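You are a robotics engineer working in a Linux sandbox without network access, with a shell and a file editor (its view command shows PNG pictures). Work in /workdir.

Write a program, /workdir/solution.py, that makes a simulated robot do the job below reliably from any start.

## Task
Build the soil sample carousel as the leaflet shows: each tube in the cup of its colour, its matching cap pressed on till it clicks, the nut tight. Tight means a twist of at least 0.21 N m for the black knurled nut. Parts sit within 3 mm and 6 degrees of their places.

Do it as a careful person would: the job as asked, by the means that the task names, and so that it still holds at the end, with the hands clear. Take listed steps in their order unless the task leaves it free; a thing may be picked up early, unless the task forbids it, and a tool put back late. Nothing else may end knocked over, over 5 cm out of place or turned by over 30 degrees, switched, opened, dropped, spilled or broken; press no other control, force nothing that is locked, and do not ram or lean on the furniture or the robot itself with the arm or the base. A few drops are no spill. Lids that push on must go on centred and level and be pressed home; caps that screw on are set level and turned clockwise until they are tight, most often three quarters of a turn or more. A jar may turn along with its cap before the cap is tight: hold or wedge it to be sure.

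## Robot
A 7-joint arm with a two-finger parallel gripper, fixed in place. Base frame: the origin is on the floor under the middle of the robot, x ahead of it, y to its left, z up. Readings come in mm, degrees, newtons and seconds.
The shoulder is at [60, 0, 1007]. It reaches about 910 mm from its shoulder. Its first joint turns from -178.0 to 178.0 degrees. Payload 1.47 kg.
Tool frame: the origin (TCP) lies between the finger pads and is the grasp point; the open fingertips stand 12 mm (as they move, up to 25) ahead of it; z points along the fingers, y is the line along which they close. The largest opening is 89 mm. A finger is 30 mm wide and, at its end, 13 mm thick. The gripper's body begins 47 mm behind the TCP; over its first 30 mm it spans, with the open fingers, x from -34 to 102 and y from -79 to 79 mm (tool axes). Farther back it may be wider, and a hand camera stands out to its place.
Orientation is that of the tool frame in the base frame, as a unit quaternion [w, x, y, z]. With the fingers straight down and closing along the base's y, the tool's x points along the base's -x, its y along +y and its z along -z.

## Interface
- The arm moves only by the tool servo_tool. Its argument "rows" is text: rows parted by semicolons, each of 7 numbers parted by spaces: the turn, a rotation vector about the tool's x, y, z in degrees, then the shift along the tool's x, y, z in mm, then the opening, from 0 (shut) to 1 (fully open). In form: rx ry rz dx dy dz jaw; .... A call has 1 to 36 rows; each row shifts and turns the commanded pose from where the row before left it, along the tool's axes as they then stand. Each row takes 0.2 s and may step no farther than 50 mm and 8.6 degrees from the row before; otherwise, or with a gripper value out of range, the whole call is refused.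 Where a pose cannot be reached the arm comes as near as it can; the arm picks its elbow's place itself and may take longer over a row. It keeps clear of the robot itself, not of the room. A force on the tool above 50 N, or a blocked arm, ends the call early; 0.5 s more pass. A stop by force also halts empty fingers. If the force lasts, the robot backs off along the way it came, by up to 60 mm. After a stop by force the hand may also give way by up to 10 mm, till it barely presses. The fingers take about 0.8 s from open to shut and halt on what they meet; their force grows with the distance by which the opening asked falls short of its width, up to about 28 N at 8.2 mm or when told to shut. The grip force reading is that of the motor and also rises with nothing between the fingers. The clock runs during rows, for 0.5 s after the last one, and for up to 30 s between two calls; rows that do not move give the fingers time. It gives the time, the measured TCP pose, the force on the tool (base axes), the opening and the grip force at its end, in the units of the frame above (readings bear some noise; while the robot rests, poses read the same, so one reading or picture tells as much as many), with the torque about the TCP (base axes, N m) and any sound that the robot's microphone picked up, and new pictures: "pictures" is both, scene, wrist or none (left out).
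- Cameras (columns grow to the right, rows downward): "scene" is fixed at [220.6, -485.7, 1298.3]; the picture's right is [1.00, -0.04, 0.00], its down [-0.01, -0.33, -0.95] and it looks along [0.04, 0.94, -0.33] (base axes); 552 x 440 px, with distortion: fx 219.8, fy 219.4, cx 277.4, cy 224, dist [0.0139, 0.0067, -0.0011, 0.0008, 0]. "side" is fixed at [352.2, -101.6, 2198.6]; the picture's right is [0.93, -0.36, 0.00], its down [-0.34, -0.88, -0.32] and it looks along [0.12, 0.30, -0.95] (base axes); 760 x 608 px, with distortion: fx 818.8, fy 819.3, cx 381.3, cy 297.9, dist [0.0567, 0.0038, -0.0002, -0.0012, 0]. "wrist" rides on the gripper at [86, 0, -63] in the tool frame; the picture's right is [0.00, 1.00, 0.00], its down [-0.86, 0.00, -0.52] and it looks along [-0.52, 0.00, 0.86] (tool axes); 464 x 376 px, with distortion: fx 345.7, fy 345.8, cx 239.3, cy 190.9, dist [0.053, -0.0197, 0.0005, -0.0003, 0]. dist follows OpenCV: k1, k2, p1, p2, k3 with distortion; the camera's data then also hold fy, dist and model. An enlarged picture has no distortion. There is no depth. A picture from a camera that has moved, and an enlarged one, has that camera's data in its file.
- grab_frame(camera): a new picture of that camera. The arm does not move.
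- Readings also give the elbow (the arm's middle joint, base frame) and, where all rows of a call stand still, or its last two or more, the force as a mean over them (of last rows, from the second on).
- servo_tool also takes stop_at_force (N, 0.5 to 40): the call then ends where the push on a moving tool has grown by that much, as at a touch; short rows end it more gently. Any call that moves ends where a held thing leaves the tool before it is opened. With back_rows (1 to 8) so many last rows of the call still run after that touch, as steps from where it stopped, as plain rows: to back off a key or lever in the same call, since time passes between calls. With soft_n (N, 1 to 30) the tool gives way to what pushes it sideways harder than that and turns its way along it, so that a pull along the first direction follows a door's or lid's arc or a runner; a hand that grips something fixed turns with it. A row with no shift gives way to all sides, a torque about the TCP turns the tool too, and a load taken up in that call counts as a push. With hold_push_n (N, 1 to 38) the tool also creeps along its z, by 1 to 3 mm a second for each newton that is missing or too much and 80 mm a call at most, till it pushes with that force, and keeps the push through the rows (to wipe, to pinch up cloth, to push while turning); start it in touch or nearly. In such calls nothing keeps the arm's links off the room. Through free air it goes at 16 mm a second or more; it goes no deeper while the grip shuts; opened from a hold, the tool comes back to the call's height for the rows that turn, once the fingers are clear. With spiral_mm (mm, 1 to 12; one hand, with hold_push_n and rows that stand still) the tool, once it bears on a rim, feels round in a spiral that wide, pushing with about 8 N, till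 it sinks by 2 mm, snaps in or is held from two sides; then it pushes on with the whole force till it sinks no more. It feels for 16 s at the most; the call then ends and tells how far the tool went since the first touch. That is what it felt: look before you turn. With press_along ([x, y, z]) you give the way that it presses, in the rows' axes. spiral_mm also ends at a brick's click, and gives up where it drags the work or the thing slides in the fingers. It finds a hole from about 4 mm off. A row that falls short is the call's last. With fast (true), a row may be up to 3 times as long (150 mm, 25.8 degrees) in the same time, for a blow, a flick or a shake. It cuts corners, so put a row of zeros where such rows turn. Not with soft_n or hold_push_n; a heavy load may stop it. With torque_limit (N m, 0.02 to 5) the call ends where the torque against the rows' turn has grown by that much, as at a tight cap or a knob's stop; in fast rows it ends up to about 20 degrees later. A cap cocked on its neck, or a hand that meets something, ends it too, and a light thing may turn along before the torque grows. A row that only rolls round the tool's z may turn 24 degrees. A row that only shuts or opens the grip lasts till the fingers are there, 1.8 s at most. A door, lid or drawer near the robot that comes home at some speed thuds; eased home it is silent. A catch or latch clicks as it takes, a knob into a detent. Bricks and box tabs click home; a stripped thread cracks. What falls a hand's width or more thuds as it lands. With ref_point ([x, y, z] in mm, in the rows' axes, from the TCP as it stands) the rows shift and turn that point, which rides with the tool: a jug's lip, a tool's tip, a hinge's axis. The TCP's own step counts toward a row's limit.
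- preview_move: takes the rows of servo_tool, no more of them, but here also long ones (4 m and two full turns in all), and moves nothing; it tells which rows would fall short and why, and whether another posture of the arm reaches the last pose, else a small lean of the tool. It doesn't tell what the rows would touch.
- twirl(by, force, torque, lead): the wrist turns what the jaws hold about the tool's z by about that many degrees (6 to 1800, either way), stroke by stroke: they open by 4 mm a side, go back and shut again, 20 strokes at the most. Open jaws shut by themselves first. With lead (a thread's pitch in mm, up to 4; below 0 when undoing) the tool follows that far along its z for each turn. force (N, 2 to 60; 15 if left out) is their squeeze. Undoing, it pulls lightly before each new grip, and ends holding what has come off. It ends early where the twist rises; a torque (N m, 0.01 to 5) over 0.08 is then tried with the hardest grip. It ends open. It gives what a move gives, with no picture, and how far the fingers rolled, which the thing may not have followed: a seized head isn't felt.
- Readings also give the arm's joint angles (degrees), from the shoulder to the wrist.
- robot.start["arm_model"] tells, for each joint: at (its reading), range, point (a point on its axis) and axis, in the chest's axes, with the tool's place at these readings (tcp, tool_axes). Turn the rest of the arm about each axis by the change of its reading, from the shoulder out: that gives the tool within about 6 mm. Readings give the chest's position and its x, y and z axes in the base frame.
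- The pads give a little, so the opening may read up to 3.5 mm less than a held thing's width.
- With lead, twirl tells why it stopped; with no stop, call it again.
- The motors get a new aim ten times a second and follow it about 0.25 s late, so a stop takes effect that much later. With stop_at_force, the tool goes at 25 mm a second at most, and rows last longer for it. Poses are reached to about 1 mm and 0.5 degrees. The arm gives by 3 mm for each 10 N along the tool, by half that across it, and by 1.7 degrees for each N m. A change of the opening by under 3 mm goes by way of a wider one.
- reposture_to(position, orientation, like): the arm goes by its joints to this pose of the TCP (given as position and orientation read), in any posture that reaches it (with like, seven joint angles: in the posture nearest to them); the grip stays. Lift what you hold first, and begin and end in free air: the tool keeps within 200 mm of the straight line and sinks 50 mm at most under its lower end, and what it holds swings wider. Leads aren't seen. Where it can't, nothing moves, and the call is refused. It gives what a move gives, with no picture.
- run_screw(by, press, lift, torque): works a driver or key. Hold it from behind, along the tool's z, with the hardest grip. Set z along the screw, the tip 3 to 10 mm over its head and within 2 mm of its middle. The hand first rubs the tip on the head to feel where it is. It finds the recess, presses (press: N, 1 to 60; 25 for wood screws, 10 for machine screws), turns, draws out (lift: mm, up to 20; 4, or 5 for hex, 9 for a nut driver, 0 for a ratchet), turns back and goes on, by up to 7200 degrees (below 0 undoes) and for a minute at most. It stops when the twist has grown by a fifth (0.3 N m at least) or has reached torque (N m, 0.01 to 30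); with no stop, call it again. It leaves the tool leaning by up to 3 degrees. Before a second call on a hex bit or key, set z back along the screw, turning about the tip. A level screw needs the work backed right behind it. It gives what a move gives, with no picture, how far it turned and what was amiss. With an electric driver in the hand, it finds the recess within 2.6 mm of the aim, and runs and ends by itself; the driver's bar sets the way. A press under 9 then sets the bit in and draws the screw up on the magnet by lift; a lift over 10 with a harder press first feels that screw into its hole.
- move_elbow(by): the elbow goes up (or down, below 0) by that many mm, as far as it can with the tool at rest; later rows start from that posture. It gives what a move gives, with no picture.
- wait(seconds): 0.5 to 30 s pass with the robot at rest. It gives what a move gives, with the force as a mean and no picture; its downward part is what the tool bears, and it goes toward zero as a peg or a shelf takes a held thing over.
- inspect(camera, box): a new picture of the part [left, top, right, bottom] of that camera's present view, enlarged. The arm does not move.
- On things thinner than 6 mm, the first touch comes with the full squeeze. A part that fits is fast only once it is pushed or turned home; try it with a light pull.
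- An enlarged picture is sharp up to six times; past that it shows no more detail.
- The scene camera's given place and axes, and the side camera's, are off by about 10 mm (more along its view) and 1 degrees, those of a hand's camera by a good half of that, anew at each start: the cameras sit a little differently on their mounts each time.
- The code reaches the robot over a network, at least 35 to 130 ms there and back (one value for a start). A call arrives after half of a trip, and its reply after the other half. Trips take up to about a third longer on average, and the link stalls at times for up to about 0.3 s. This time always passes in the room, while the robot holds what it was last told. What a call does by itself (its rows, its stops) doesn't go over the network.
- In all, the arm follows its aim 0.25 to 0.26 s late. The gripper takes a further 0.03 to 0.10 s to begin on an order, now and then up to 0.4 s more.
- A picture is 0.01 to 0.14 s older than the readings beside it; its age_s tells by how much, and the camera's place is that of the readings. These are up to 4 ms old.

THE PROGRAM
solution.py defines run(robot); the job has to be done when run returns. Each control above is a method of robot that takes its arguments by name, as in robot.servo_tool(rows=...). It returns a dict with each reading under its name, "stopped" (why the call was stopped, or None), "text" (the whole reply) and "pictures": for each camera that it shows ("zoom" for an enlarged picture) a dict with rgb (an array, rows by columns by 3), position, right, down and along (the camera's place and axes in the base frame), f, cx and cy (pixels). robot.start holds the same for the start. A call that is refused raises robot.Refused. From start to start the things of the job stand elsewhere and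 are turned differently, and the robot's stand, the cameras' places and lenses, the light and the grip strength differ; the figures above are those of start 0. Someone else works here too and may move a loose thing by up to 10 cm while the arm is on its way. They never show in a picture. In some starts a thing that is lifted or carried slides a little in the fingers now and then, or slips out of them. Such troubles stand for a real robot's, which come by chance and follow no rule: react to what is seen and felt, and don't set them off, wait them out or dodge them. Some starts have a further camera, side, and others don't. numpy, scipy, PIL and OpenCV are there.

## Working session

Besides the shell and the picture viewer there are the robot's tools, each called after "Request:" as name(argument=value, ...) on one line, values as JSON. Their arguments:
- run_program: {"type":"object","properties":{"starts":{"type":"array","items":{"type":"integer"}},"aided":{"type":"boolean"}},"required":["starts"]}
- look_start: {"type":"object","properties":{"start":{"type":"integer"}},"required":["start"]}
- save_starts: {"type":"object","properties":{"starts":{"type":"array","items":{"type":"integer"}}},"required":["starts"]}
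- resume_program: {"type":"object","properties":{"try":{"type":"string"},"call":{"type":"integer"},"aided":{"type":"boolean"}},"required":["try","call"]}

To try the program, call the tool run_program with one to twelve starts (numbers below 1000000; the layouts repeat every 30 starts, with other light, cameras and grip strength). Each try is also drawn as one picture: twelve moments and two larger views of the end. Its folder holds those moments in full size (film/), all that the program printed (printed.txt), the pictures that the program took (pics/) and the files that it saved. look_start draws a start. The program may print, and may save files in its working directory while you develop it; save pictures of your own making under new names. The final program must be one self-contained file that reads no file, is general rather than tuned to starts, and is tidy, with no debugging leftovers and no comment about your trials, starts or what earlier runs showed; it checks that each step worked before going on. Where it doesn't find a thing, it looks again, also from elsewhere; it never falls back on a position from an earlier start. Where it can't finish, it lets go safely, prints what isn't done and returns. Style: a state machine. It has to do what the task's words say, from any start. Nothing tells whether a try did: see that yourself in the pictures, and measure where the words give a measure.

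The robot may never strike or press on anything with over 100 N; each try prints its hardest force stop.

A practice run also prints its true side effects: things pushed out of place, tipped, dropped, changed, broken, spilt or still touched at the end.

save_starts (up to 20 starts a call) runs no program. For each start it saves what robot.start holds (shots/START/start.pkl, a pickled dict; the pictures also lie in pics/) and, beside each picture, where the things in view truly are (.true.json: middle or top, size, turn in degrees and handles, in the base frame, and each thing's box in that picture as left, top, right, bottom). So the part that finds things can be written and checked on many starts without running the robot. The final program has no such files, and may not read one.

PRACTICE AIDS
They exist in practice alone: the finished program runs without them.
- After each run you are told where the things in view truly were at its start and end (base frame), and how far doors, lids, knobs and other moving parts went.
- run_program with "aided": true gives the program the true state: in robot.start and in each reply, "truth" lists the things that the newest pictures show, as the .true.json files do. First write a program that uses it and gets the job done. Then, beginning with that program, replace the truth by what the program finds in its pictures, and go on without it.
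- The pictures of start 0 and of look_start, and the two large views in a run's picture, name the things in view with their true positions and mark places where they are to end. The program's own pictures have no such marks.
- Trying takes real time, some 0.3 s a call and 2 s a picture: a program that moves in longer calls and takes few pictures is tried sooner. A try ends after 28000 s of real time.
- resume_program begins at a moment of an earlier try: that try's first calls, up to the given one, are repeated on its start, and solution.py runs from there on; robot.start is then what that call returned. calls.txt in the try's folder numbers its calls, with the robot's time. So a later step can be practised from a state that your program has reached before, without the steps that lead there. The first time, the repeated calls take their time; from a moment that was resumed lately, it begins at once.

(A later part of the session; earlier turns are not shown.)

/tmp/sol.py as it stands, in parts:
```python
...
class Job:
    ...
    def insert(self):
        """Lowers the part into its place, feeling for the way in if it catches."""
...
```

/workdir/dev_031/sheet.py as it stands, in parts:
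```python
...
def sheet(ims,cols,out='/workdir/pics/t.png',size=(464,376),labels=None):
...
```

Request:
run_program(starts=[212,213,214,215,216,217,218,219,220,221,222,223], aided=false)

```text
start 212: the program ran to its end; ended at 1233 s after 724 calls; force stops 0; side effects: none; picture: runs/034_start212/film.png
truly, at the start (base frame, mm): brass collar middle [599.0, 186.0, 744.0], turned -72.0 degrees; white cup plate middle [368.0, 629.0, 762.0], turned -69.0 degrees; grey guide plate middle [708.0, 275.0, 761.0], turned 54.0 degrees; orange star keeper middle [770.0, 64.0, 750.0], turned 77.0 degrees; red sample tube middle [486.0, 347.0, 783.0], turned 166.0 degrees; yellow sample tube middle [612.0, 388.0, 783.0], turned 27.0 degrees; green sample tube middle [330.0, 475.0, 777.0], turned 75.0 degrees; blue sample tube middle [221.0, 700.0, 777.0], turned 165.0 degrees; purple sample tube middle [375.0, 286.0, 777.0], turned 23.0 degrees; red tube cap middle [426.0, 227.0, 747.0], turned -141.0 degrees; yellow tube cap middle [541.0, 156.0, 747.0], turned 50.0 degrees; green tube cap middle [557.0, 236.0, 747.0], turned -96.0 degrees; blue tube cap middle [660.0, 122.0, 747.0], turned -43.0 degrees; purple tube cap middle [457.0, 459.0, 747.0], turned -132.0 degrees; black knurled nut middle [561.0, 498.0, 750.0], turned -60.0 degrees
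truly, at the end (base frame, mm): brass collar middle [537.0, 368.0, 796.0], turned -29.0 degrees; white cup plate middle [538.0, 368.0, 823.0], turned -45.0 degrees; grey guide plate middle [538.0, 368.0, 866.0], turned -46.0 degrees; orange star keeper middle [535.0, 364.0, 897.0], turned -45.0 degrees; red sample tube middle [505.0, 336.0, 842.0], turned 56.0 degrees; yellow sample tube middle [558.0, 327.0, 842.0], turned 136.0 degrees; green sample tube middle [584.0, 375.0, 842.0], turned -95.0 degrees; blue sample tube middle [545.0, 413.0, 842.0], turned 165.0 degrees; purple sample tube middle [497.0, 389.0, 842.0], turned 4.0 degrees; red tube cap middle [505.0, 336.0, 879.0], turned 119.0 degrees; yellow tube cap middle [558.0, 327.0, 879.0], turned 94.0 degrees; green tube cap middle [584.0, 375.0, 879.0], turned -6.0 degrees; blue tube cap middle [545.0, 413.0, 879.0], turned 16.0 degrees; purple tube cap middle [497.0, 389.0, 879.0], turned 97.0 degrees; black knurled nut middle [537.0, 368.0, 917.0], turned -91.0 degrees; carousel leaflet middle [764.0, 585.0, 873.0], turned -36.0 degrees
grasp: the guide plate slipped out of the fingers
the yellow cap has clicked
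the green cap has clicked
the blue cap has clicked
the purple cap has clicked
the red cap has clicked
the nut bears a twist of 0.30 N m
The carousel is built.

start 213: the program ran to its end; ended at 1212 s after 720 calls; force stops 0; side effects: none; picture: runs/034_start213/film.png
truly, at the start (base frame, mm): brass collar middle [374.0, 349.0, 744.0], turned -162.0 degrees; white cup plate middle [388.0, 552.0, 762.0], turned -40.0 degrees; grey guide plate middle [678.0, 334.0, 761.0], turned 167.0 degrees; orange star keeper middle [725.0, 99.0, 750.0], turned 57.0 degrees; red sample tube middle [469.0, 354.0, 783.0], turned 36.0 degrees; yellow sample tube middle [350.0, 672.0, 777.0], turned 2.0 degrees; green sample tube middle [276.0, 680.0, 777.0], turned 83.0 degrees; blue sample tube middle [330.0, 463.0, 777.0], turned -122.0 degrees; purple sample tube middle [301.0, 619.0, 777.0], turned -106.0 degrees; red tube cap middle [525.0, 240.0, 747.0], turned 38.0 degrees; yellow tube cap middle [443.0, 246.0, 747.0], turned -161.0 degrees; green tube cap middle [825.0, 271.0, 747.0], turned 26.0 degrees; blue tube cap middle [559.0, 107.0, 747.0], turned 15.0 degrees; purple tube cap middle [642.0, 181.0, 747.0], turned 7.0 degrees; black knurled nut middle [526.0, 512.0, 750.0], turned 160.0 degrees
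truly, at the end (base frame, mm): brass collar middle [502.0, 403.0, 796.0], turned -141.0 degrees; white cup plate middle [502.0, 403.0, 823.0], turned -45.0 degrees; grey guide plate middle [502.0, 403.0, 866.0], turned -45.0 degrees; orange star keeper middle [499.0, 400.0, 897.0], turned -45.0 degrees; red sample tube middle [470.0, 371.0, 842.0], turned 95.0 degrees; yellow sample tube middle [523.0, 362.0, 842.0], turned -9.0 degrees; green sample tube middle [548.0, 409.0, 842.0], turned 134.0 degrees; blue sample tube middle [510.0, 448.0, 842.0], turned 137.0 degrees; purple sample tube middle [462.0, 424.0, 842.0], turned -114.0 degrees; red tube cap middle [470.0, 371.0, 879.0], turned 148.0 degrees; yellow tube cap middle [523.0, 362.0, 879.0], turned 99.0 degrees; green tube cap middle [548.0, 409.0, 879.0], turned -124.0 degrees; blue tube cap middle [510.0, 448.0, 879.0], turned 85.0 degrees; purple tube cap middle [462.0, 424.0, 879.0], turned -82.0 degrees; black knurled nut middle [502.0, 403.0, 917.0], turned 6.0 degrees; carousel leaflet middle [661.0, 647.0, 873.0], turned -43.0 degrees
the yellow cap has clicked
the green cap has clicked
the blue cap has clicked
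the purple cap has clicked
the red cap has clicked
the nut bears a twist of 0.37 N m
The carousel is built.

start 214: the program ran to its end; ended at 1421 s after 816 calls; force stops 0; side effects: none; picture: runs/034_start214/film.png
truly, at the start (base frame, mm): brass collar middle [632.0, 77.0, 744.0], turned 159.0 degrees; white cup plate middle [402.0, 618.0, 762.0], turned 124.0 degrees; grey guide plate middle [639.0, 378.0, 761.0], turned 98.0 degrees; orange star keeper middle [686.0, 171.0, 750.0], turned -40.0 degrees; red sample tube middle [14.0, 648.0, 777.0], turned 1.0 degrees; yellow sample tube middle [359.0, 478.0, 777.0], turned -76.0 degrees; green sample tube middle [104.0, 685.0, 777.0], turned -64.0 degrees; blue sample tube middle [228.0, 595.0, 777.0], turned 22.0 degrees; purple sample tube middle [327.0, 785.0, 777.0], turned 81.0 degrees; red tube cap middle [345.0, 339.0, 747.0], turned -130.0 degrees; yellow tube cap middle [558.0, 225.0, 747.0], turned -44.0 degrees; green tube cap middle [789.0, 230.0, 747.0], turned -155.0 degrees; blue tube cap middle [256.0, 531.0, 747.0], turned -56.0 degrees; purple tube cap middle [432.0, 300.0, 747.0], turned 24.0 degrees; black knurled nut middle [468.0, 222.0, 750.0], turned -44.0 degrees
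truly, at the end (base frame, mm): brass collar middle [467.0, 439.0, 796.0], turned -159.0 degrees; white cup plate middle [467.0, 439.0, 823.0], turned -45.0 degrees; grey guide plate middle [467.0, 439.0, 866.0], turned -45.0 degrees; orange star keeper middle [464.0, 435.0, 897.0], turned -45.0 degrees; red sample tube middle [435.0, 406.0, 842.0], turned -9.0 degrees; yellow sample tube middle [487.0, 398.0, 842.0], turned 44.0 degrees; green sample tube middle [513.0, 445.0, 842.0], turned -145.0 degrees; blue sample tube middle [474.0, 484.0, 842.0], turned -79.0 degrees; purple sample tube middle [426.0, 459.0, 842.0], turned -159.0 degrees; red tube cap middle [435.0, 406.0, 879.0], turned 139.0 degrees; yellow tube cap middle [487.0, 398.0, 879.0], turned -4.0 degrees; green tube cap middle [513.0, 445.0, 879.0], turned -126.0 degrees; blue tube cap middle [474.0, 484.0, 879.0], turned 24.0 degrees; purple tube cap middle [426.0, 459.0, 879.0], turned -65.0 degrees; black knurled nut middle [467.0, 438.0, 917.0], turned -35.0 degrees; carousel leaflet middle [750.0, 558.0, 873.0], turned -46.0 degrees
carry: the green tube slipped out of the fingers
the yellow cap has clicked
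the green cap has clicked
the blue cap has clicked
the purple cap has clicked
the red cap has clicked
carry: the nut slipped out of the fingers
the nut bears a twist of 0.30 N m
The carousel is built.

start 215: the program ran to its end; ended at 1308 s after 771 calls; force stops 0; side effects: none; picture: runs/034_start215/film.png
truly, at the start (base frame, mm): brass collar middle [576.0, 269.0, 744.0], turned -5.0 degrees; white cup plate middle [312.0, 681.0, 762.0], turned 142.0 degrees; grey guide plate middle [634.0, 397.0, 761.0], turned -66.0 degrees; orange star keeper middle [759.0, 213.0, 750.0], turned 122.0 degrees; red sample tube middle [353.0, 367.0, 777.0], turned 104.0 degrees; yellow sample tube middle [531.0, 311.0, 777.0], turned -5.0 degrees; green sample tube middle [283.0, 392.0, 777.0], turned -167.0 degrees; blue sample tube middle [172.0, 766.0, 777.0], turned 152.0 degrees; purple sample tube middle [79.0, 576.0, 777.0], turned 31.0 degrees; red tube cap middle [430.0, 618.0, 747.0], turned 80.0 degrees; yellow tube cap middle [525.0, 589.0, 747.0], turned 45.0 degrees; green tube cap middle [646.0, 133.0, 747.0], turned -93.0 degrees; blue tube cap middle [554.0, 181.0, 747.0], turned -7.0 degrees; purple tube cap middle [319.0, 432.0, 747.0], turned -147.0 degrees; black knurled nut middle [328.0, 528.0, 750.0], turned 76.0 degrees
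truly, at the end (base frame, mm): brass collar middle [432.0, 474.0, 796.0], turned 2.0 degrees; white cup plate middle [432.0, 474.0, 823.0], turned -45.0 degrees; grey guide plate middle [432.0, 474.0, 866.0], turned -45.0 degrees; orange star keeper middle [429.0, 471.0, 897.0], turned -45.0 degrees; red sample tube middle [399.0, 442.0, 842.0], turned -166.0 degrees; yellow sample tube middle [452.0, 434.0, 842.0], turned 34.0 degrees; green sample tube middle [477.0, 481.0, 842.0], turned 168.0 degrees; blue sample tube middle [439.0, 519.0, 842.0], turned 4.0 degrees; purple sample tube middle [391.0, 495.0, 842.0], turned 2.0 degrees; red tube cap middle [399.0, 442.0, 879.0], turned 49.0 degrees; yellow tube cap middle [452.0, 434.0, 879.0], turned 105.0 degrees; green tube cap middle [477.0, 481.0, 879.0], turned 37.0 degrees; blue tube cap middle [439.0, 519.0, 879.0], turned 53.0 degrees; purple tube cap middle [391.0, 495.0, 879.0], turned -6.0 degrees; black knurled nut middle [431.0, 474.0, 917.0], turned -51.0 degrees; carousel leaflet middle [647.0, 677.0, 873.0], turned -44.0 degrees
carry: the green tube slipped out of the fingers
the yellow cap has clicked
the green cap has clicked
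the blue cap has clicked
the purple cap has clicked
the red cap has clicked
the nut bears a twist of 0.36 N m
The carousel is built.

start 216: the program ran to its end; ended at 1186 s after 703 calls; force stops 0; side effects: none; picture: runs/034_start216/film.png
truly, at the start (base frame, mm): brass collar middle [623.0, 17.0, 744.0], turned -58.0 degrees; white cup plate middle [316.0, 510.0, 762.0], turned -46.0 degrees; grey guide plate middle [621.0, 287.0, 761.0], turned -51.0 degrees; orange star keeper middle [660.0, 112.0, 750.0], turned -60.0 degrees; red sample tube middle [348.0, 329.0, 753.0], turned -134.0 degrees; yellow sample tube middle [454.0, 521.0, 777.0], turned 29.0 degrees; green sample tube middle [363.0, 383.0, 777.0], turned 75.0 degrees; blue sample tube middle [351.0, 660.0, 777.0], turned -61.0 degrees; purple sample tube middle [413.0, 298.0, 777.0], turned 147.0 degrees; red tube cap middle [515.0, 113.0, 747.0], turned 13.0 degrees; yellow tube cap middle [459.0, 228.0, 747.0], turned 51.0 degrees; green tube cap middle [734.0, 191.0, 747.0], turned 95.0 degrees; blue tube cap middle [377.0, 243.0, 747.0], turned -7.0 degrees; purple tube cap middle [514.0, 248.0, 747.0], turned -48.0 degrees; black knurled nut middle [505.0, 473.0, 750.0], turned 149.0 degrees
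truly, at the end (base frame, mm): brass collar middle [467.0, 368.0, 796.0], turned 11.0 degrees; white cup plate middle [467.0, 368.0, 823.0], turned -45.0 degrees; grey guide plate middle [467.0, 368.0, 866.0], turned -45.0 degrees; orange star keeper middle [463.0, 364.0, 897.0], turned -45.0 degrees; red sample tube middle [435.0, 336.0, 842.0], turned -125.0 degrees; yellow sample tube middle [488.0, 327.0, 842.0], turned 38.0 degrees; green sample tube middle [513.0, 375.0, 842.0], turned -96.0 degrees; blue sample tube middle [475.0, 414.0, 842.0], turned -4.0 degrees; purple sample tube middle [427.0, 389.0, 842.0], turned 58.0 degrees; red tube cap middle [435.0, 336.0, 879.0], turned 143.0 degrees; yellow tube cap middle [488.0, 327.0, 879.0], turned 91.0 degrees; green tube cap middle [513.0, 375.0, 879.0], turned -125.0 degrees; blue tube cap middle [475.0, 414.0, 879.0], turned -69.0 degrees; purple tube cap middle [427.0, 389.0, 879.0], turned -28.0 degrees; black knurled nut middle [467.0, 368.0, 917.0], turned -17.0 degrees; carousel leaflet middle [697.0, 550.0, 873.0], turned -29.0 degrees
the yellow cap has clicked
the green cap has clicked
the blue cap has clicked
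the purple cap has clicked
the red cap has clicked
the nut bears a twist of 0.39 N m
The carousel is built.

start 217: the program ran to its end; ended at 1078 s after 632 calls; force stops 0; side effects: none; picture: runs/034_start217/film.png
truly, at the start (base frame, mm): brass collar middle [492.0, 252.0, 744.0], turned -105.0 degrees; white cup plate middle [338.0, 608.0, 762.0], turned -109.0 degrees; grey guide plate middle [597.0, 309.0, 761.0], turned 138.0 degrees; orange star keeper middle [653.0, 115.0, 750.0], turned 31.0 degrees; red sample tube middle [182.0, 690.0, 777.0], turned -22.0 degrees; yellow sample tube middle [356.0, 254.0, 777.0], turned -69.0 degrees; green sample tube middle [205.0, 544.0, 777.0], turned -18.0 degrees; blue sample tube middle [323.0, 313.0, 777.0], turned 111.0 degrees; purple sample tube middle [306.0, 415.0, 777.0], turned 57.0 degrees; red tube cap middle [572.0, 437.0, 747.0], turned -115.0 degrees; yellow tube cap middle [422.0, 231.0, 747.0], turned 133.0 degrees; green tube cap middle [760.0, 245.0, 747.0], turned 153.0 degrees; blue tube cap middle [448.0, 294.0, 747.0], turned 61.0 degrees; purple tube cap middle [465.0, 156.0, 747.0], turned 96.0 degrees; black knurled nut middle [517.0, 120.0, 750.0], turned 32.0 degrees
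truly, at the end (base frame, mm): brass collar middle [431.0, 403.0, 796.0], turned -62.0 degrees; white cup plate middle [432.0, 403.0, 823.0], turned -46.0 degrees; grey guide plate middle [432.0, 403.0, 866.0], turned -46.0 degrees; orange star keeper middle [428.0, 400.0, 897.0], turned -45.0 degrees; red sample tube middle [398.0, 371.0, 842.0], turned -32.0 degrees; yellow sample tube middle [453.0, 362.0, 842.0], turned -19.0 degrees; green sample tube middle [478.0, 410.0, 842.0], turned -49.0 degrees; blue sample tube middle [440.0, 448.0, 842.0], turned 1.0 degrees; purple sample tube middle [391.0, 424.0, 842.0], turned 46.0 degrees; red tube cap middle [399.0, 371.0, 879.0], turned -16.0 degrees; yellow tube cap middle [453.0, 362.0, 879.0], turned -116.0 degrees; green tube cap middle [478.0, 410.0, 879.0], turned 164.0 degrees; blue tube cap middle [440.0, 448.0, 879.0], turned 62.0 degrees; purple tube cap middle [391.0, 424.0, 879.0], turned -24.0 degrees; black knurled nut middle [431.0, 403.0, 917.0], turned 61.0 degrees; carousel leaflet middle [628.0, 646.0, 873.0], turned -50.0 degrees
the yellow cap has clicked
the green cap has clicked
the blue cap has clicked
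the purple cap has clicked
the red cap has clicked
the nut bears a twist of 0.29 N m
The carousel is built.

start 218: the program ran to its end; ended at 1434 s after 794 calls; force stops 0; side effects: none; picture: runs/034_start218/film.png
truly, at the start (base frame, mm): brass collar middle [646.0, 70.0, 744.0], turned 34.0 degrees; white cup plate middle [444.0, 432.0, 762.0], turned 47.0 degrees; grey guide plate middle [713.0, 256.0, 761.0], turned 133.0 degrees; orange star keeper middle [810.0, 28.0, 750.0], turned -28.0 degrees; red sample tube middle [551.0, 251.0, 783.0], turned 133.0 degrees; yellow sample tube middle [332.0, 390.0, 777.0], turned 12.0 degrees; green sample tube middle [294.0, 469.0, 777.0], turned -94.0 degrees; blue sample tube middle [604.0, 351.0, 777.0], turned -6.0 degrees; purple sample tube middle [428.0, 269.0, 753.0], turned -124.0 degrees; red tube cap middle [352.0, 233.0, 747.0], turned -110.0 degrees; yellow tube cap middle [598.0, 21.0, 747.0], turned -141.0 degrees; green tube cap middle [547.0, 59.0, 747.0], turned -69.0 degrees; blue tube cap middle [465.0, 168.0, 747.0], turned -40.0 degrees; purple tube cap middle [652.0, 166.0, 747.0], turned 107.0 degrees; black knurled nut middle [628.0, -21.0, 750.0], turned 138.0 degrees
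truly, at the end (base frame, mm): brass collar middle [538.0, 297.0, 796.0], turned 49.0 degrees; white cup plate middle [538.0, 297.0, 823.0], turned -45.0 degrees; grey guide plate middle [537.0, 297.0, 866.0], turned -44.0 degrees; orange star keeper middle [534.0, 294.0, 897.0], turned -45.0 degrees; red sample tube middle [505.0, 264.0, 842.0], turned 153.0 degrees; yellow sample tube middle [559.0, 256.0, 842.0], turned 132.0 degrees; green sample tube middle [583.0, 305.0, 842.0], turned -123.0 degrees; blue sample tube middle [544.0, 342.0, 842.0], turned 99.0 degrees; purple sample tube middle [496.0, 317.0, 842.0], turned 147.0 degrees; red tube cap middle [505.0, 264.0, 879.0], turned -109.0 degrees; yellow tube cap middle [559.0, 256.0, 879.0], turned -84.0 degrees; green tube cap middle [583.0, 305.0, 879.0], turned 89.0 degrees; blue tube cap middle [544.0, 342.0, 879.0], turned 31.0 degrees; purple tube cap middle [496.0, 317.0, 879.0], turned 11.0 degrees; black knurled nut middle [537.0, 297.0, 917.0], turned 154.0 degrees; carousel leaflet middle [701.0, 550.0, 873.0], turned -42.0 degrees
carry: the guide plate slipped out of the fingers
approach: the guide plate is not where it was
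grasp: the fingers did not close on the yellow cap
the yellow cap has clicked
the green cap has clicked
the blue cap has clicked
insert: the purple cap stops 7 mm short of its place
the purple cap has clicked
the red cap has clicked
the nut bears a twist of 0.28 N m
The carousel is built.

start 219: the program ran to its end; ended at 1279 s after 721 calls; force stops 0; side effects: none; picture: runs/034_start219/film.png
truly, at the start (base frame, mm): brass collar middle [534.0, 283.0, 744.0], turned 17.0 degrees; white cup plate middle [418.0, 564.0, 762.0], turned -71.0 degrees; grey guide plate middle [700.0, 290.0, 761.0], turned -37.0 degrees; orange star keeper middle [826.0, 181.0, 750.0], turned -90.0 degrees; red sample tube middle [221.0, 487.0, 777.0], turned 50.0 degrees; yellow sample tube middle [598.0, 336.0, 783.0], turned -126.0 degrees; green sample tube middle [268.0, 644.0, 777.0], turned 163.0 degrees; blue sample tube middle [386.0, 316.0, 777.0], turned 117.0 degrees; purple sample tube middle [467.0, 273.0, 777.0], turned -93.0 degrees; red tube cap middle [510.0, 212.0, 747.0], turned -19.0 degrees; yellow tube cap middle [467.0, 441.0, 747.0], turned -145.0 degrees; green tube cap middle [748.0, 21.0, 747.0], turned 91.0 degrees; blue tube cap middle [436.0, 354.0, 747.0], turned 4.0 degrees; purple tube cap middle [663.0, 169.0, 747.0], turned -132.0 degrees; black knurled nut middle [600.0, 146.0, 750.0], turned -107.0 degrees
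truly, at the end (base frame, mm): brass collar middle [573.0, 403.0, 796.0], turned 9.0 degrees; white cup plate middle [573.0, 403.0, 823.0], turned -45.0 degrees; grey guide plate middle [573.0, 403.0, 866.0], turned -45.0 degrees; orange star keeper middle [570.0, 400.0, 897.0], turned -45.0 degrees; red sample tube middle [540.0, 371.0, 842.0], turned -30.0 degrees; yellow sample tube middle [594.0, 362.0, 842.0], turned -76.0 degrees; green sample tube middle [618.0, 410.0, 842.0], turned 82.0 degrees; blue sample tube middle [581.0, 448.0, 842.0], turned 67.0 degrees; purple sample tube middle [532.0, 424.0, 842.0], turned 159.0 degrees; red tube cap middle [540.0, 371.0, 879.0], turned 20.0 degrees; yellow tube cap middle [594.0, 362.0, 879.0], turned -155.0 degrees; green tube cap middle [618.0, 410.0, 879.0], turned 170.0 degrees; blue tube cap middle [581.0, 448.0, 879.0], turned -38.0 degrees; purple tube cap middle [532.0, 424.0, 879.0], turned 138.0 degrees; black knurled nut middle [573.0, 403.0, 917.0], turned -130.0 degrees; carousel leaflet middle [827.0, 578.0, 873.0], turned -36.0 degrees
the yellow cap has clicked
the green cap has clicked
the blue cap has clicked
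the purple cap has clicked
carry: the red cap slipped out of the fingers
the red cap has clicked
carry: the nut slipped out of the fingers
the nut bears a twist of 0.42 N m
The carousel is built.

start 220: the program ran to its end; ended at 1211 s after 739 calls; force stops 0; side effects: none; picture: runs/034_start220/film.png
truly, at the start (base frame, mm): brass collar middle [408.0, 321.0, 744.0], turned -154.0 degrees; white cup plate middle [345.0, 642.0, 762.0], turned 170.0 degrees; grey guide plate middle [630.0, 289.0, 761.0], turned -125.0 degrees; orange star keeper middle [781.0, 79.0, 750.0], turned -48.0 degrees; red sample tube middle [110.0, 622.0, 777.0], turned -142.0 degrees; yellow sample tube middle [200.0, 460.0, 777.0], turned -139.0 degrees; green sample tube middle [134.0, 526.0, 777.0], turned -107.0 degrees; blue sample tube middle [488.0, 529.0, 777.0], turned -153.0 degrees; purple sample tube middle [404.0, 473.0, 777.0], turned -23.0 degrees; red tube cap middle [492.0, 241.0, 747.0], turned -59.0 degrees; yellow tube cap middle [527.0, 182.0, 747.0], turned -97.0 degrees; green tube cap middle [675.0, 112.0, 747.0], turned -71.0 degrees; blue tube cap middle [328.0, 316.0, 747.0], turned 54.0 degrees; purple tube cap middle [465.0, 584.0, 747.0], turned -134.0 degrees; black knurled nut middle [697.0, 184.0, 750.0], turned 108.0 degrees
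truly, at the end (base frame, mm): brass collar middle [502.0, 403.0, 796.0], turned -119.0 degrees; white cup plate middle [502.0, 403.0, 823.0], turned -44.0 degrees; grey guide plate middle [502.0, 403.0, 866.0], turned -44.0 degrees; orange star keeper middle [499.0, 400.0, 897.0], turned -45.0 degrees; red sample tube middle [470.0, 370.0, 842.0], turned 44.0 degrees; yellow sample tube middle [524.0, 363.0, 842.0], turned -28.0 degrees; green sample tube middle [548.0, 411.0, 842.0], turned 83.0 degrees; blue sample tube middle [509.0, 449.0, 842.0], turned -147.0 degrees; purple sample tube middle [461.0, 424.0, 842.0], turned -25.0 degrees; red tube cap middle [470.0, 370.0, 879.0], turned 51.0 degrees; yellow tube cap middle [524.0, 363.0, 879.0], turned -47.0 degrees; green tube cap middle [548.0, 411.0, 879.0], turned 90.0 degrees; blue tube cap middle [509.0, 449.0, 879.0], turned -5.0 degrees; purple tube cap middle [461.0, 424.0, 879.0], turned -153.0 degrees; black knurled nut middle [502.0, 403.0, 917.0], turned 100.0 degrees; carousel leaflet middle [737.0, 615.0, 873.0], turned -32.0 degrees
grasp: the fingers did not close on the collar
carry: the cup plate slipped out of the fingers
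grasp: the red tube slipped out of the fingers
insert: the red tube stops 53 mm short of its place
the yellow cap has clicked
the green cap has clicked
the blue cap has clicked
the purple cap has clicked
the red cap has clicked
the nut bears a twist of 0.32 N m
The carousel is built.

start 221: the program ran to its end; ended at 1473 s after 904 calls; force stops 0; side effects: none; picture: runs/034_start221/film.png
truly, at the start (base frame, mm): brass collar middle [741.0, -102.0, 744.0], turned -53.0 degrees; white cup plate middle [667.0, 125.0, 762.0], turned -88.0 degrees; grey guide plate middle [671.0, -253.0, 761.0], turned -88.0 degrees; orange star keeper middle [598.0, -435.0, 750.0], turned 17.0 degrees; red sample tube middle [570.0, 20.0, 777.0], turned -58.0 degrees; yellow sample tube middle [669.0, 283.0, 777.0], turned -92.0 degrees; green sample tube middle [758.0, 248.0, 777.0], turned -22.0 degrees; blue sample tube middle [709.0, -194.0, 758.0], turned -158.0 degrees; purple sample tube middle [596.0, -46.0, 783.0], turned -21.0 degrees; red tube cap middle [482.0, -427.0, 747.0], turned -48.0 degrees; yellow tube cap middle [478.0, -232.0, 747.0], turned -179.0 degrees; green tube cap middle [562.0, -264.0, 747.0], turned 83.0 degrees; blue tube cap middle [739.0, -14.0, 747.0], turned -153.0 degrees; purple tube cap middle [471.0, -25.0, 747.0], turned -68.0 degrees; black knurled nut middle [537.0, -144.0, 750.0], turned -86.0 degrees
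truly, at the end (base frame, mm): brass collar middle [640.0, -70.0, 796.0], turned -43.0 degrees; white cup plate middle [640.0, -70.0, 823.0], turned -90.0 degrees; grey guide plate middle [640.0, -70.0, 866.0], turned -90.0 degrees; orange star keeper middle [636.0, -70.0, 897.0], turned -91.0 degrees; red sample tube middle [595.0, -69.0, 842.0], turned -117.0 degrees; yellow sample tube middle [626.0, -114.0, 842.0], turned -175.0 degrees; green sample tube middle [678.0, -98.0, 842.0], turned -122.0 degrees; blue sample tube middle [678.0, -43.0, 842.0], turned -121.0 degrees; purple sample tube middle [626.0, -26.0, 842.0], turned -24.0 degrees; red tube cap middle [595.0, -69.0, 879.0], turned 173.0 degrees; yellow tube cap middle [626.0, -114.0, 879.0], turned -119.0 degrees; green tube cap middle [678.0, -98.0, 879.0], turned -147.0 degrees; blue tube cap middle [678.0, -43.0, 879.0], turned -164.0 degrees; purple tube cap middle [626.0, -26.0, 879.0], turned 52.0 degrees; black knurled nut middle [640.0, -70.0, 917.0], turned -26.0 degrees; carousel leaflet middle [924.0, -177.0, 873.0], turned -104.0 degrees
carry: the yellow tube slipped out of the fingers
the yellow cap has clicked
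the green cap has clicked
the blue cap has clicked
the purple cap has clicked
the red cap has clicked
carry: the nut slipped out of the fingers
the nut bears a twist of 0.30 N m
The carousel is built.

start 222: the program ran to its end; ended at 1356 s after 820 calls; force stops 0; side effects: none; picture: runs/034_start222/film.png
truly, at the start (base frame, mm): brass collar middle [430.0, 630.0, 744.0], turned 28.0 degrees; white cup plate middle [293.0, 588.0, 762.0], turned 141.0 degrees; grey guide plate middle [585.0, 363.0, 761.0], turned -33.0 degrees; orange star keeper middle [711.0, 234.0, 750.0], turned 85.0 degrees; red sample tube middle [-11.0, 705.0, 777.0], turned 152.0 degrees; yellow sample tube middle [379.0, 510.0, 783.0], turned 45.0 degrees; green sample tube middle [341.0, 715.0, 777.0], turned -149.0 degrees; blue sample tube middle [347.0, 304.0, 777.0], turned -108.0 degrees; purple sample tube middle [47.0, 688.0, 777.0], turned 0.0 degrees; red tube cap middle [512.0, 270.0, 747.0], turned -57.0 degrees; yellow tube cap middle [433.0, 254.0, 747.0], turned -171.0 degrees; green tube cap middle [446.0, 344.0, 747.0], turned -45.0 degrees; blue tube cap middle [139.0, 504.0, 747.0], turned -31.0 degrees; purple tube cap middle [600.0, 165.0, 747.0], turned 97.0 degrees; black knurled nut middle [320.0, 382.0, 750.0], turned 47.0 degrees
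truly, at the end (base frame, mm): brass collar middle [432.0, 474.0, 796.0], turned 132.0 degrees; white cup plate middle [431.0, 474.0, 823.0], turned -45.0 degrees; grey guide plate middle [432.0, 474.0, 866.0], turned -46.0 degrees; orange star keeper middle [428.0, 471.0, 897.0], turned -46.0 degrees; red sample tube middle [399.0, 441.0, 842.0], turned 52.0 degrees; yellow sample tube middle [452.0, 432.0, 842.0], turned 62.0 degrees; green sample tube middle [477.0, 480.0, 842.0], turned -161.0 degrees; blue sample tube middle [439.0, 519.0, 842.0], turned 152.0 degrees; purple sample tube middle [391.0, 495.0, 842.0], turned -1.0 degrees; red tube cap middle [399.0, 441.0, 879.0], turned 62.0 degrees; yellow tube cap middle [452.0, 432.0, 879.0], turned -51.0 degrees; green tube cap middle [477.0, 480.0, 879.0], turned 45.0 degrees; blue tube cap middle [439.0, 519.0, 879.0], turned 45.0 degrees; purple tube cap middle [391.0, 495.0, 879.0], turned 87.0 degrees; black knurled nut middle [431.0, 474.0, 917.0], turned 6.0 degrees; carousel leaflet middle [630.0, 692.0, 873.0], turned -45.0 degrees
carry: the collar slipped out of the fingers
carry: the yellow tube slipped out of the fingers
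the yellow cap has clicked
the green cap has clicked
the blue cap has clicked
carry: the purple cap slipped out of the fingers
the purple cap has clicked
the red cap has clicked
the nut bears a twist of 0.29 N m
The carousel is built.

start 223: the program ran to its end; ended at 1214 s after 719 calls; force stops 0; side effects: none; picture: runs/034_start223/film.png
truly, at the start (base frame, mm): brass collar middle [648.0, -122.0, 744.0], turned -21.0 degrees; white cup plate middle [616.0, 168.0, 762.0], turned 27.0 degrees; grey guide plate middle [602.0, -313.0, 761.0], turned -87.0 degrees; orange star keeper middle [456.0, -452.0, 750.0], turned 87.0 degrees; red sample tube middle [480.0, 144.0, 777.0], turned -156.0 degrees; yellow sample tube middle [595.0, -242.0, 758.0], turned -171.0 degrees; green sample tube middle [542.0, 39.0, 777.0], turned -3.0 degrees; blue sample tube middle [441.0, -253.0, 777.0], turned 25.0 degrees; purple sample tube middle [608.0, 26.0, 777.0], turned -24.0 degrees; red tube cap middle [449.0, -19.0, 747.0], turned -110.0 degrees; yellow tube cap middle [501.0, -354.0, 747.0], turned 83.0 degrees; green tube cap middle [404.0, -183.0, 747.0], turned -33.0 degrees; blue tube cap middle [408.0, -115.0, 747.0], turned 106.0 degrees; purple tube cap middle [421.0, -324.0, 747.0], turned 129.0 degrees; black knurled nut middle [667.0, -194.0, 750.0], turned -146.0 degrees
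truly, at the end (base frame, mm): brass collar middle [540.0, -120.0, 796.0], turned 3.0 degrees; white cup plate middle [540.0, -120.0, 823.0], turned -90.0 degrees; grey guide plate middle [540.0, -120.0, 866.0], turned -90.0 degrees; orange star keeper middle [536.0, -120.0, 897.0], turned -90.0 degrees; red sample tube middle [494.0, -120.0, 842.0], turned -167.0 degrees; yellow sample tube middle [526.0, -164.0, 842.0], turned 68.0 degrees; green sample tube middle [577.0, -147.0, 842.0], turned 9.0 degrees; blue sample tube middle [577.0, -93.0, 842.0], turned 95.0 degrees; purple sample tube middle [525.0, -76.0, 842.0], turned -144.0 degrees; red tube cap middle [494.0, -120.0, 879.0], turned -31.0 degrees; yellow tube cap middle [526.0, -164.0, 879.0], turned 145.0 degrees; green tube cap middle [577.0, -147.0, 879.0], turned -171.0 degrees; blue tube cap middle [577.0, -93.0, 879.0], turned -4.0 degrees; purple tube cap middle [525.0, -76.0, 879.0], turned -80.0 degrees; black knurled nut middle [540.0, -120.0, 917.0], turned -175.0 degrees; carousel leaflet middle [845.0, -207.0, 873.0], turned -102.0 degrees
approach: the collar is not where it was
carry: the yellow tube slipped out of the fingers
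the yellow cap has clicked
carry: the green cap slipped out of the fingers
the green cap has clicked
the blue cap has clicked
the purple cap has clicked
the red cap has clicked
the nut bears a twist of 0.33 N m
The carousel is built.
```

```bash
cd /workdir; head -c 600 runs/034_start220/calls.txt; echo; grep -n spiral runs/034_start220/calls.txt | cut -c1-200; echo; grep -n spiral runs/034_start218/calls.txt | cut -c1-200; ls runs/034_start220/pics | wc -l; ls runs/034_start220/pics | tail -30
```

```text
1 0.9 s servo_tool
2 6.1 s reposture_to
3 7.2 s wait
4 7.2 s inspect
5 8.6 s servo_tool
6 9.6 s wait
7 9.7 s inspect
8 11.7 s reposture_to
9 12.7 s wait
10 12.8 s inspect
11 14.5 s servo_tool
12 15.6 s wait
13 15.6 s inspect
14 17.0 s reposture_to
15 18.1 s wait
16 18.1 s inspect
17 19.2 s servo_tool
18 20.3 s wait
19 20.3 s inspect
20 21.8 s reposture_to
21 22.9 s wait
22 22.9 s inspect
23 24.1 s servo_tool
24 25.1 s wait
25 25.2 s inspect
26 26.8 s reposture_to
27 27.9 s wait
28 27.9 s inspect
29 29.1 s servo_tool
30 30.1 s wait
31 30.1 s inspect
32 31.7 s reposture_to
33 32.7 s wait
34 32.8

216
666_zoom.json
666_zoom.png
675_zoom.json
675_zoom.png
686_zoom.json
686_zoom.png
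702_zoom.json
702_zoom.png
709_zoom.json
709_zoom.png
720_zoom.json
720_zoom.png
729_zoom.json
729_zoom.png
740_zoom.json
740_zoom.png
748_zoom.json
748_zoom.png
754_zoom.json
754_zoom.png
765_zoom.json
765_zoom.png
770_zoom.json
770_zoom.png
777_zoom.json
777_zoom.png
784_zoom.json
784_zoom.png
795_zoom.json
795_zoom.png
```

```bash
cd /workdir; python3 - <<'E'
import re
for run in ('034_start220','034_start218'):
    L=[l.split() for l in open(f'runs/{run}/calls.txt')]
    prev=0
    print(run)
    for l in L:
        t=float(l[1])
        if t-prev>9 and l[3]=='servo_tool': print('  ',l, round(t-prev,1))
        prev=t
E
ls runs/034_start220/pics/*.png | xargs -n1 basename | tr '\n' ' '; echo; ls runs/034_start218/pics/*.png | xargs -n1 basename | tr '\n' ' '; cat dev/sheet.py | head -30
```

```text
034_start220
   ['142', '180.2', 's', 'servo_tool'] 31.4
   ['361', '521.9', 's', 'servo_tool'] 12.6
   ['445', '651.1', 's', 'servo_tool'] 17.1
034_start218
   ['141', '188.8', 's', 'servo_tool'] 31.5
   ['322', '512.7', 's', 'servo_tool'] 23.9
   ['347', '560.1', 's', 'servo_tool'] 15.1
   ['366', '603.0', 's', 'servo_tool'] 11.8
   ['629', '1025.0', 's', 'servo_tool'] 11.1
   ['644', '1063.5', 's', 'servo_tool'] 17.2
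000_scene.png 000_side.png 000_wrist.png 005_zoom.png 008_zoom.png 012_zoom.png 015_zoom.png 019_zoom.png 022_zoom.png 026_zoom.png 029_zoom.png 032_zoom.png 036_zoom.png 039_zoom.png 043_zoom.png 046_zoom.png 050_zoom.png 053_zoom.png 057_zoom.png 060_zoom.png 064_zoom.png 068_zoom.png 071_zoom.png 075_zoom.png 078_zoom.png 082_zoom.png 085_zoom.png 089_zoom.png 092_zoom.png 096_zoom.png 099_zoom.png 103_zoom.png 106_zoom.png 110_zoom.png 113_zoom.png 126_zoom.png 131_zoom.png 137_zoom.png 143_zoom.png 147_zoom.png 153_zoom.png 159_zoom.png 164_zoom.png 171_zoom.png 183_zoom.png 189_zoom.png 195_zoom.png 203_zoom.png 216_zoom.png 223_zoom.png 232_zoom.png 247_zoom.png 252_zoom.png 257_zoom.png 264_zoom.png 278_zoom.png 287_zoom.png 293_zoom.png 306_zoom.png 314_zoom.png 321_zoom.png 339_zoom.png 349_zoom.png 357_zoom.png 374_zoom.png 385_zoom.png 390_zoom.png 400_zoom.png 412_zoom.png 417_zoom.png 427_zoom.png 439_zoom.png 446_zoom.png 458_zoom.png 463_zoom.png 469_zoom.png 474_zoom.png 488_zoom.png 501_zoom.png 512_zoom.png 522_zoom.png 534_zoom.png 543_zoom.png 554_zoom.png 569_zoom.png 576_zoom.png 588_zoom.png 601_zoom.png 609_zoom.png 622_zoom.png 635_zoom.png 641_zoom.png 651_zoom.png 666_zoom.png 675_zoom.png 686_zoom.png 702_zoom.png 709_zoom.png 720_zoom.png 729_zoom.png 740_zoom.png 748_zoom.png 754_zoom.png 765_zoom.png 770_zoom.png 777_zoom.png 784_zoom.png 795_zoom.png 
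000_scene.png 000_side.png 000_wrist.png 005_zoom.png 008_zoom.png 012_zoom.png 015_zoom.png 019_zoom.png 022_zoom.png 026_zoom.png 029_zoom.png 033_zoom.png 036_zoom.png 040_zoom.png 043_zoom.png 047_zoom.png 050_zoom.png 054_zoom.png 057_zoom.png 061_zoom.png 064_zoom.png 068_zoom.png 071_zoom.png 075_zoom.png 078_zoom.png 082_zoom.png 085_zoom.png 089_zoom.png 092_zoom.png 096_zoom.png 099_zoom.png 103_zoom.png 106_zoom.png 110_zoom.png 113_zoom.png 124_zoom.png 130_zoom.png 136_zoom.png 142_zoom.png 146_zoom.png 152_zoom.png 158_zoom.png 163_zoom.png 171_zoom.png 182_zoom.png 194_zoom.png 209_zoom.png 222_zoom.png 237_zoom.png 246_zoom.png 259_zoom.png 273_zoom.png 283_zoom.png 291_zoom.png 299_zoom.png 311_zoom.png 319_zoom.png 325_zoom.png 342_zoom.png 349_zoom.png 356_zoom.png 361_zoom.png 370_zoom.png 376_zoom.png 381_zoom.png 388_zoom.png 393_zoom.png 406_zoom.png 415_zoom.png 422_zoom.png 438_zoom.png 445_zoom.png 453_zoom.png 464_zoom.png 471_zoom.png 478_zoom.png 488_zoom.png 496_zoom.png 504_zoom.png 514_zoom.png 521_zoom.png 530_zoom.png 539_zoom.png 552_zoom.png 558_zoom.png 569_zoom.png 574_zoom.png 581_zoom.png 589_zoom.png 598_zoom.png 607_zoom.png 613_zoom.png 626_zoom.png 639_zoom.png 645_zoom.png 658_zoom.png 671_zoom.png 677_zoom.png 695_zoom.png 703_zoom.png 715_zoom.png 723_zoom.png 735_zoom.png 751_zoom.png 759_zoom.png 771_zoom.png 780_zoom.png 793_zoom.png 802_zoom.png 808_zoom.png 820_zoom.png 825_zoom.png 832_zoom.png 839_zoom.png 852_zoom.png import pickle,numpy as np,cv2,sys
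def sheet(ims,cols,out='/workdir/pics/t.png',size=(464,376),labels=None):
    o=[]
    for i,im in enumerate(ims):
        s=min(size[0]/im.shape[1],size[1]/im.shape[0]); im=cv2.resize(im,None,fx=s,fy=s,interpolation=cv2.INTER_AREA if s<1 else cv2.INTER_CUBIC)
        c=np.zeros((size[1],size[0],3),np.uint8); im=im[:size[1],:size[0]]; c[:im.shape[0],:im.shape[1]]=im
        if labels: cv2.putText(c,str(labels[i]),(3,13),0,.45,(255,255,0),1)
        o.append(c)
    while len(o)%cols: o.append(np.zeros_like(o[0]))
    cv2.imwrite(out,np.vstack([np.hstack(o[i:i+cols]) for i in range(0,len(o),cols)])[...,::-1])
```

```bash
cd /workdir; python3 - <<'E'
import sys; sys.path.insert(0,'dev')
from sheet import sheet
import cv2
ims=[];lab=[]
for run,ns in (('034_start220',[339,349,357,374,385,390,400,412]),('034_start218',[677,695,703,715])):
    for n in ns:
        ims.append(cv2.imread(f'runs/{run}/pics/{n:03d}_zoom.png')[...,::-1]); lab.append(f'{run[-3:]} {n}')
sheet(ims,4,out='/workdir/pics/short_insertions.png',size=(400,324),labels=lab)
E
```

```text
(no output)
```

View /workdir/pics/short_insertions.png

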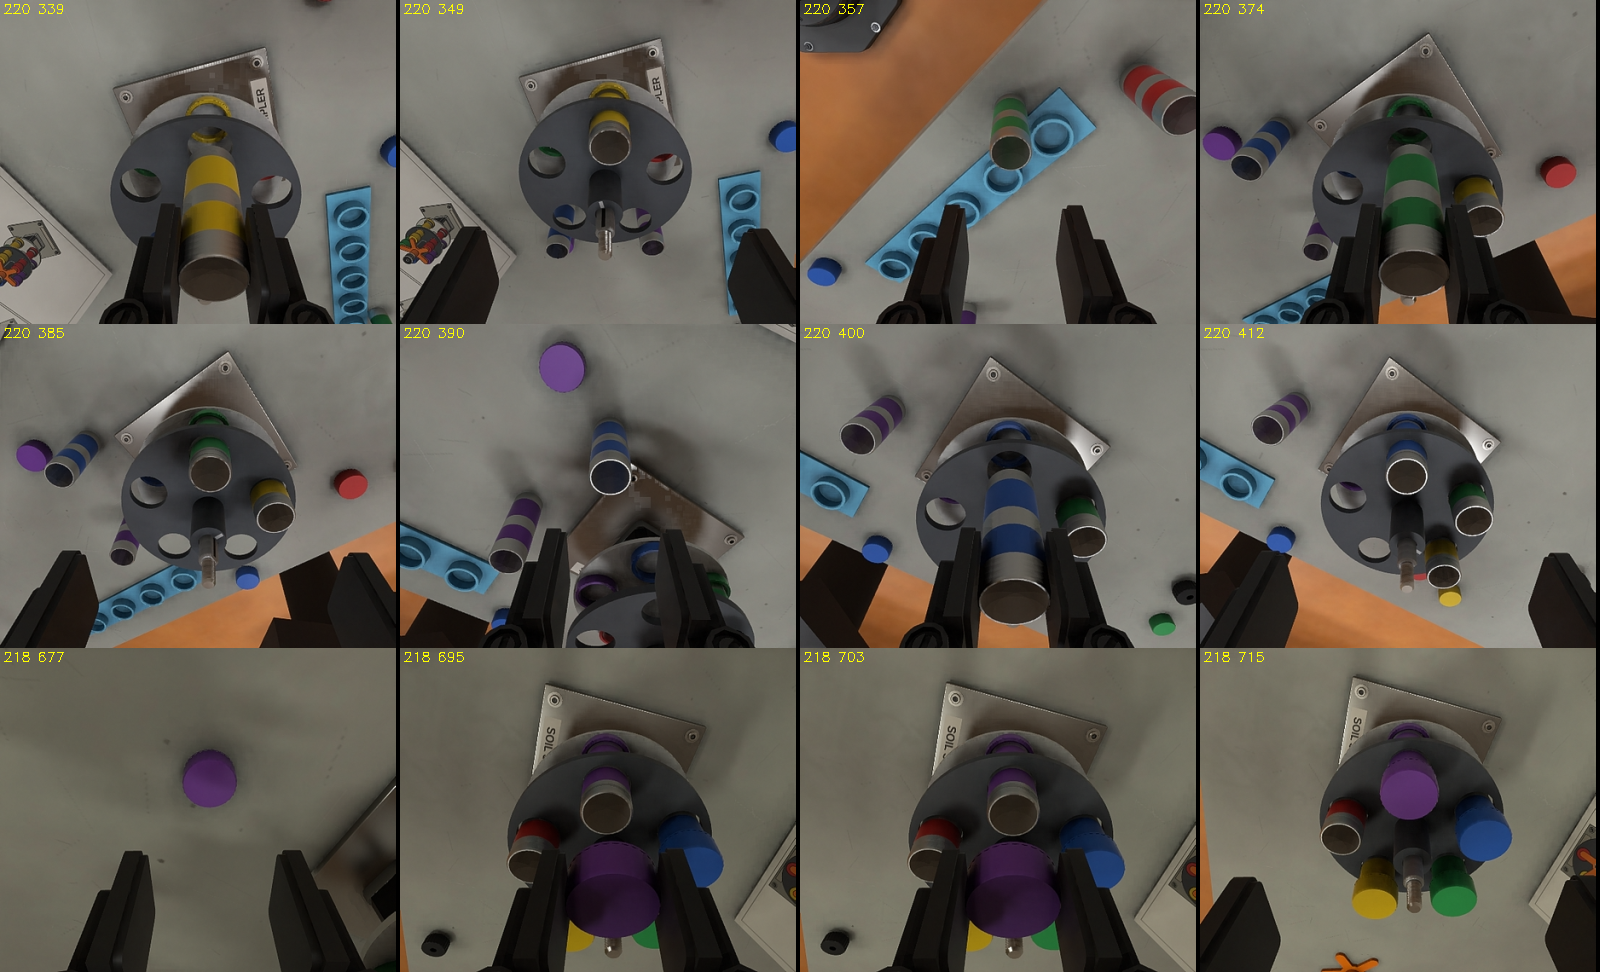

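```bash
cd /workdir; python3 - <<'E'
import sys; sys.path.insert(0,'dev')
from sheet import sheet
import cv2
ims=[];lab=[]
for run,ns in (('034_start220',[439,446,458,463,469,474,488,501]),):
    for n in ns:
        ims.append(cv2.imread(f'runs/{run}/pics/{n:03d}_zoom.png')[...,::-1]); lab.append(f'{run[-3:]} {n}')
sheet(ims,4,out='/workdir/pics/short_insertions2.png',size=(400,324),labels=lab)
E
sed -n 425,470p runs/034_start220/calls.txt | tr '\n' ';'
```

```text
425 603.2 s servo_tool;426 605.0 s reposture_to;427 606.2 s servo_tool;428 607.2 s wait;429 607.2 s inspect;430 608.1 s servo_tool;431 613.3 s servo_tool;432 614.5 s servo_tool;433 615.6 s servo_tool;434 618.9 s servo_tool;435 619.8 s reposture_to;436 623.3 s servo_tool;437 624.1 s reposture_to;438 627.9 s servo_tool;439 628.7 s reposture_to;440 629.4 s servo_tool;441 630.5 s wait;442 630.5 s inspect;443 632.8 s servo_tool;444 634.0 s servo_tool;445 651.1 s servo_tool;446 652.4 s servo_tool;447 659.4 s servo_tool;448 660.3 s reposture_to;449 662.9 s servo_tool;450 663.8 s reposture_to;451 665.1 s servo_tool;452 666.0 s reposture_to;453 667.1 s wait;454 667.1 s inspect;455 669.0 s servo_tool;456 671.5 s servo_tool;457 672.5 s servo_tool;458 673.7 s servo_tool;459 674.7 s servo_tool;460 676.7 s reposture_to;461 678.8 s reposture_to;462 680.3 s reposture_to;463 681.0 s servo_tool;464 682.1 s wait;465 682.1 s inspect;466 683.0 s servo_tool;467 688.2 s servo_tool;468 689.3 s servo_tool;469 690.5 s servo_tool;470 696.2 s servo_tool;
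```

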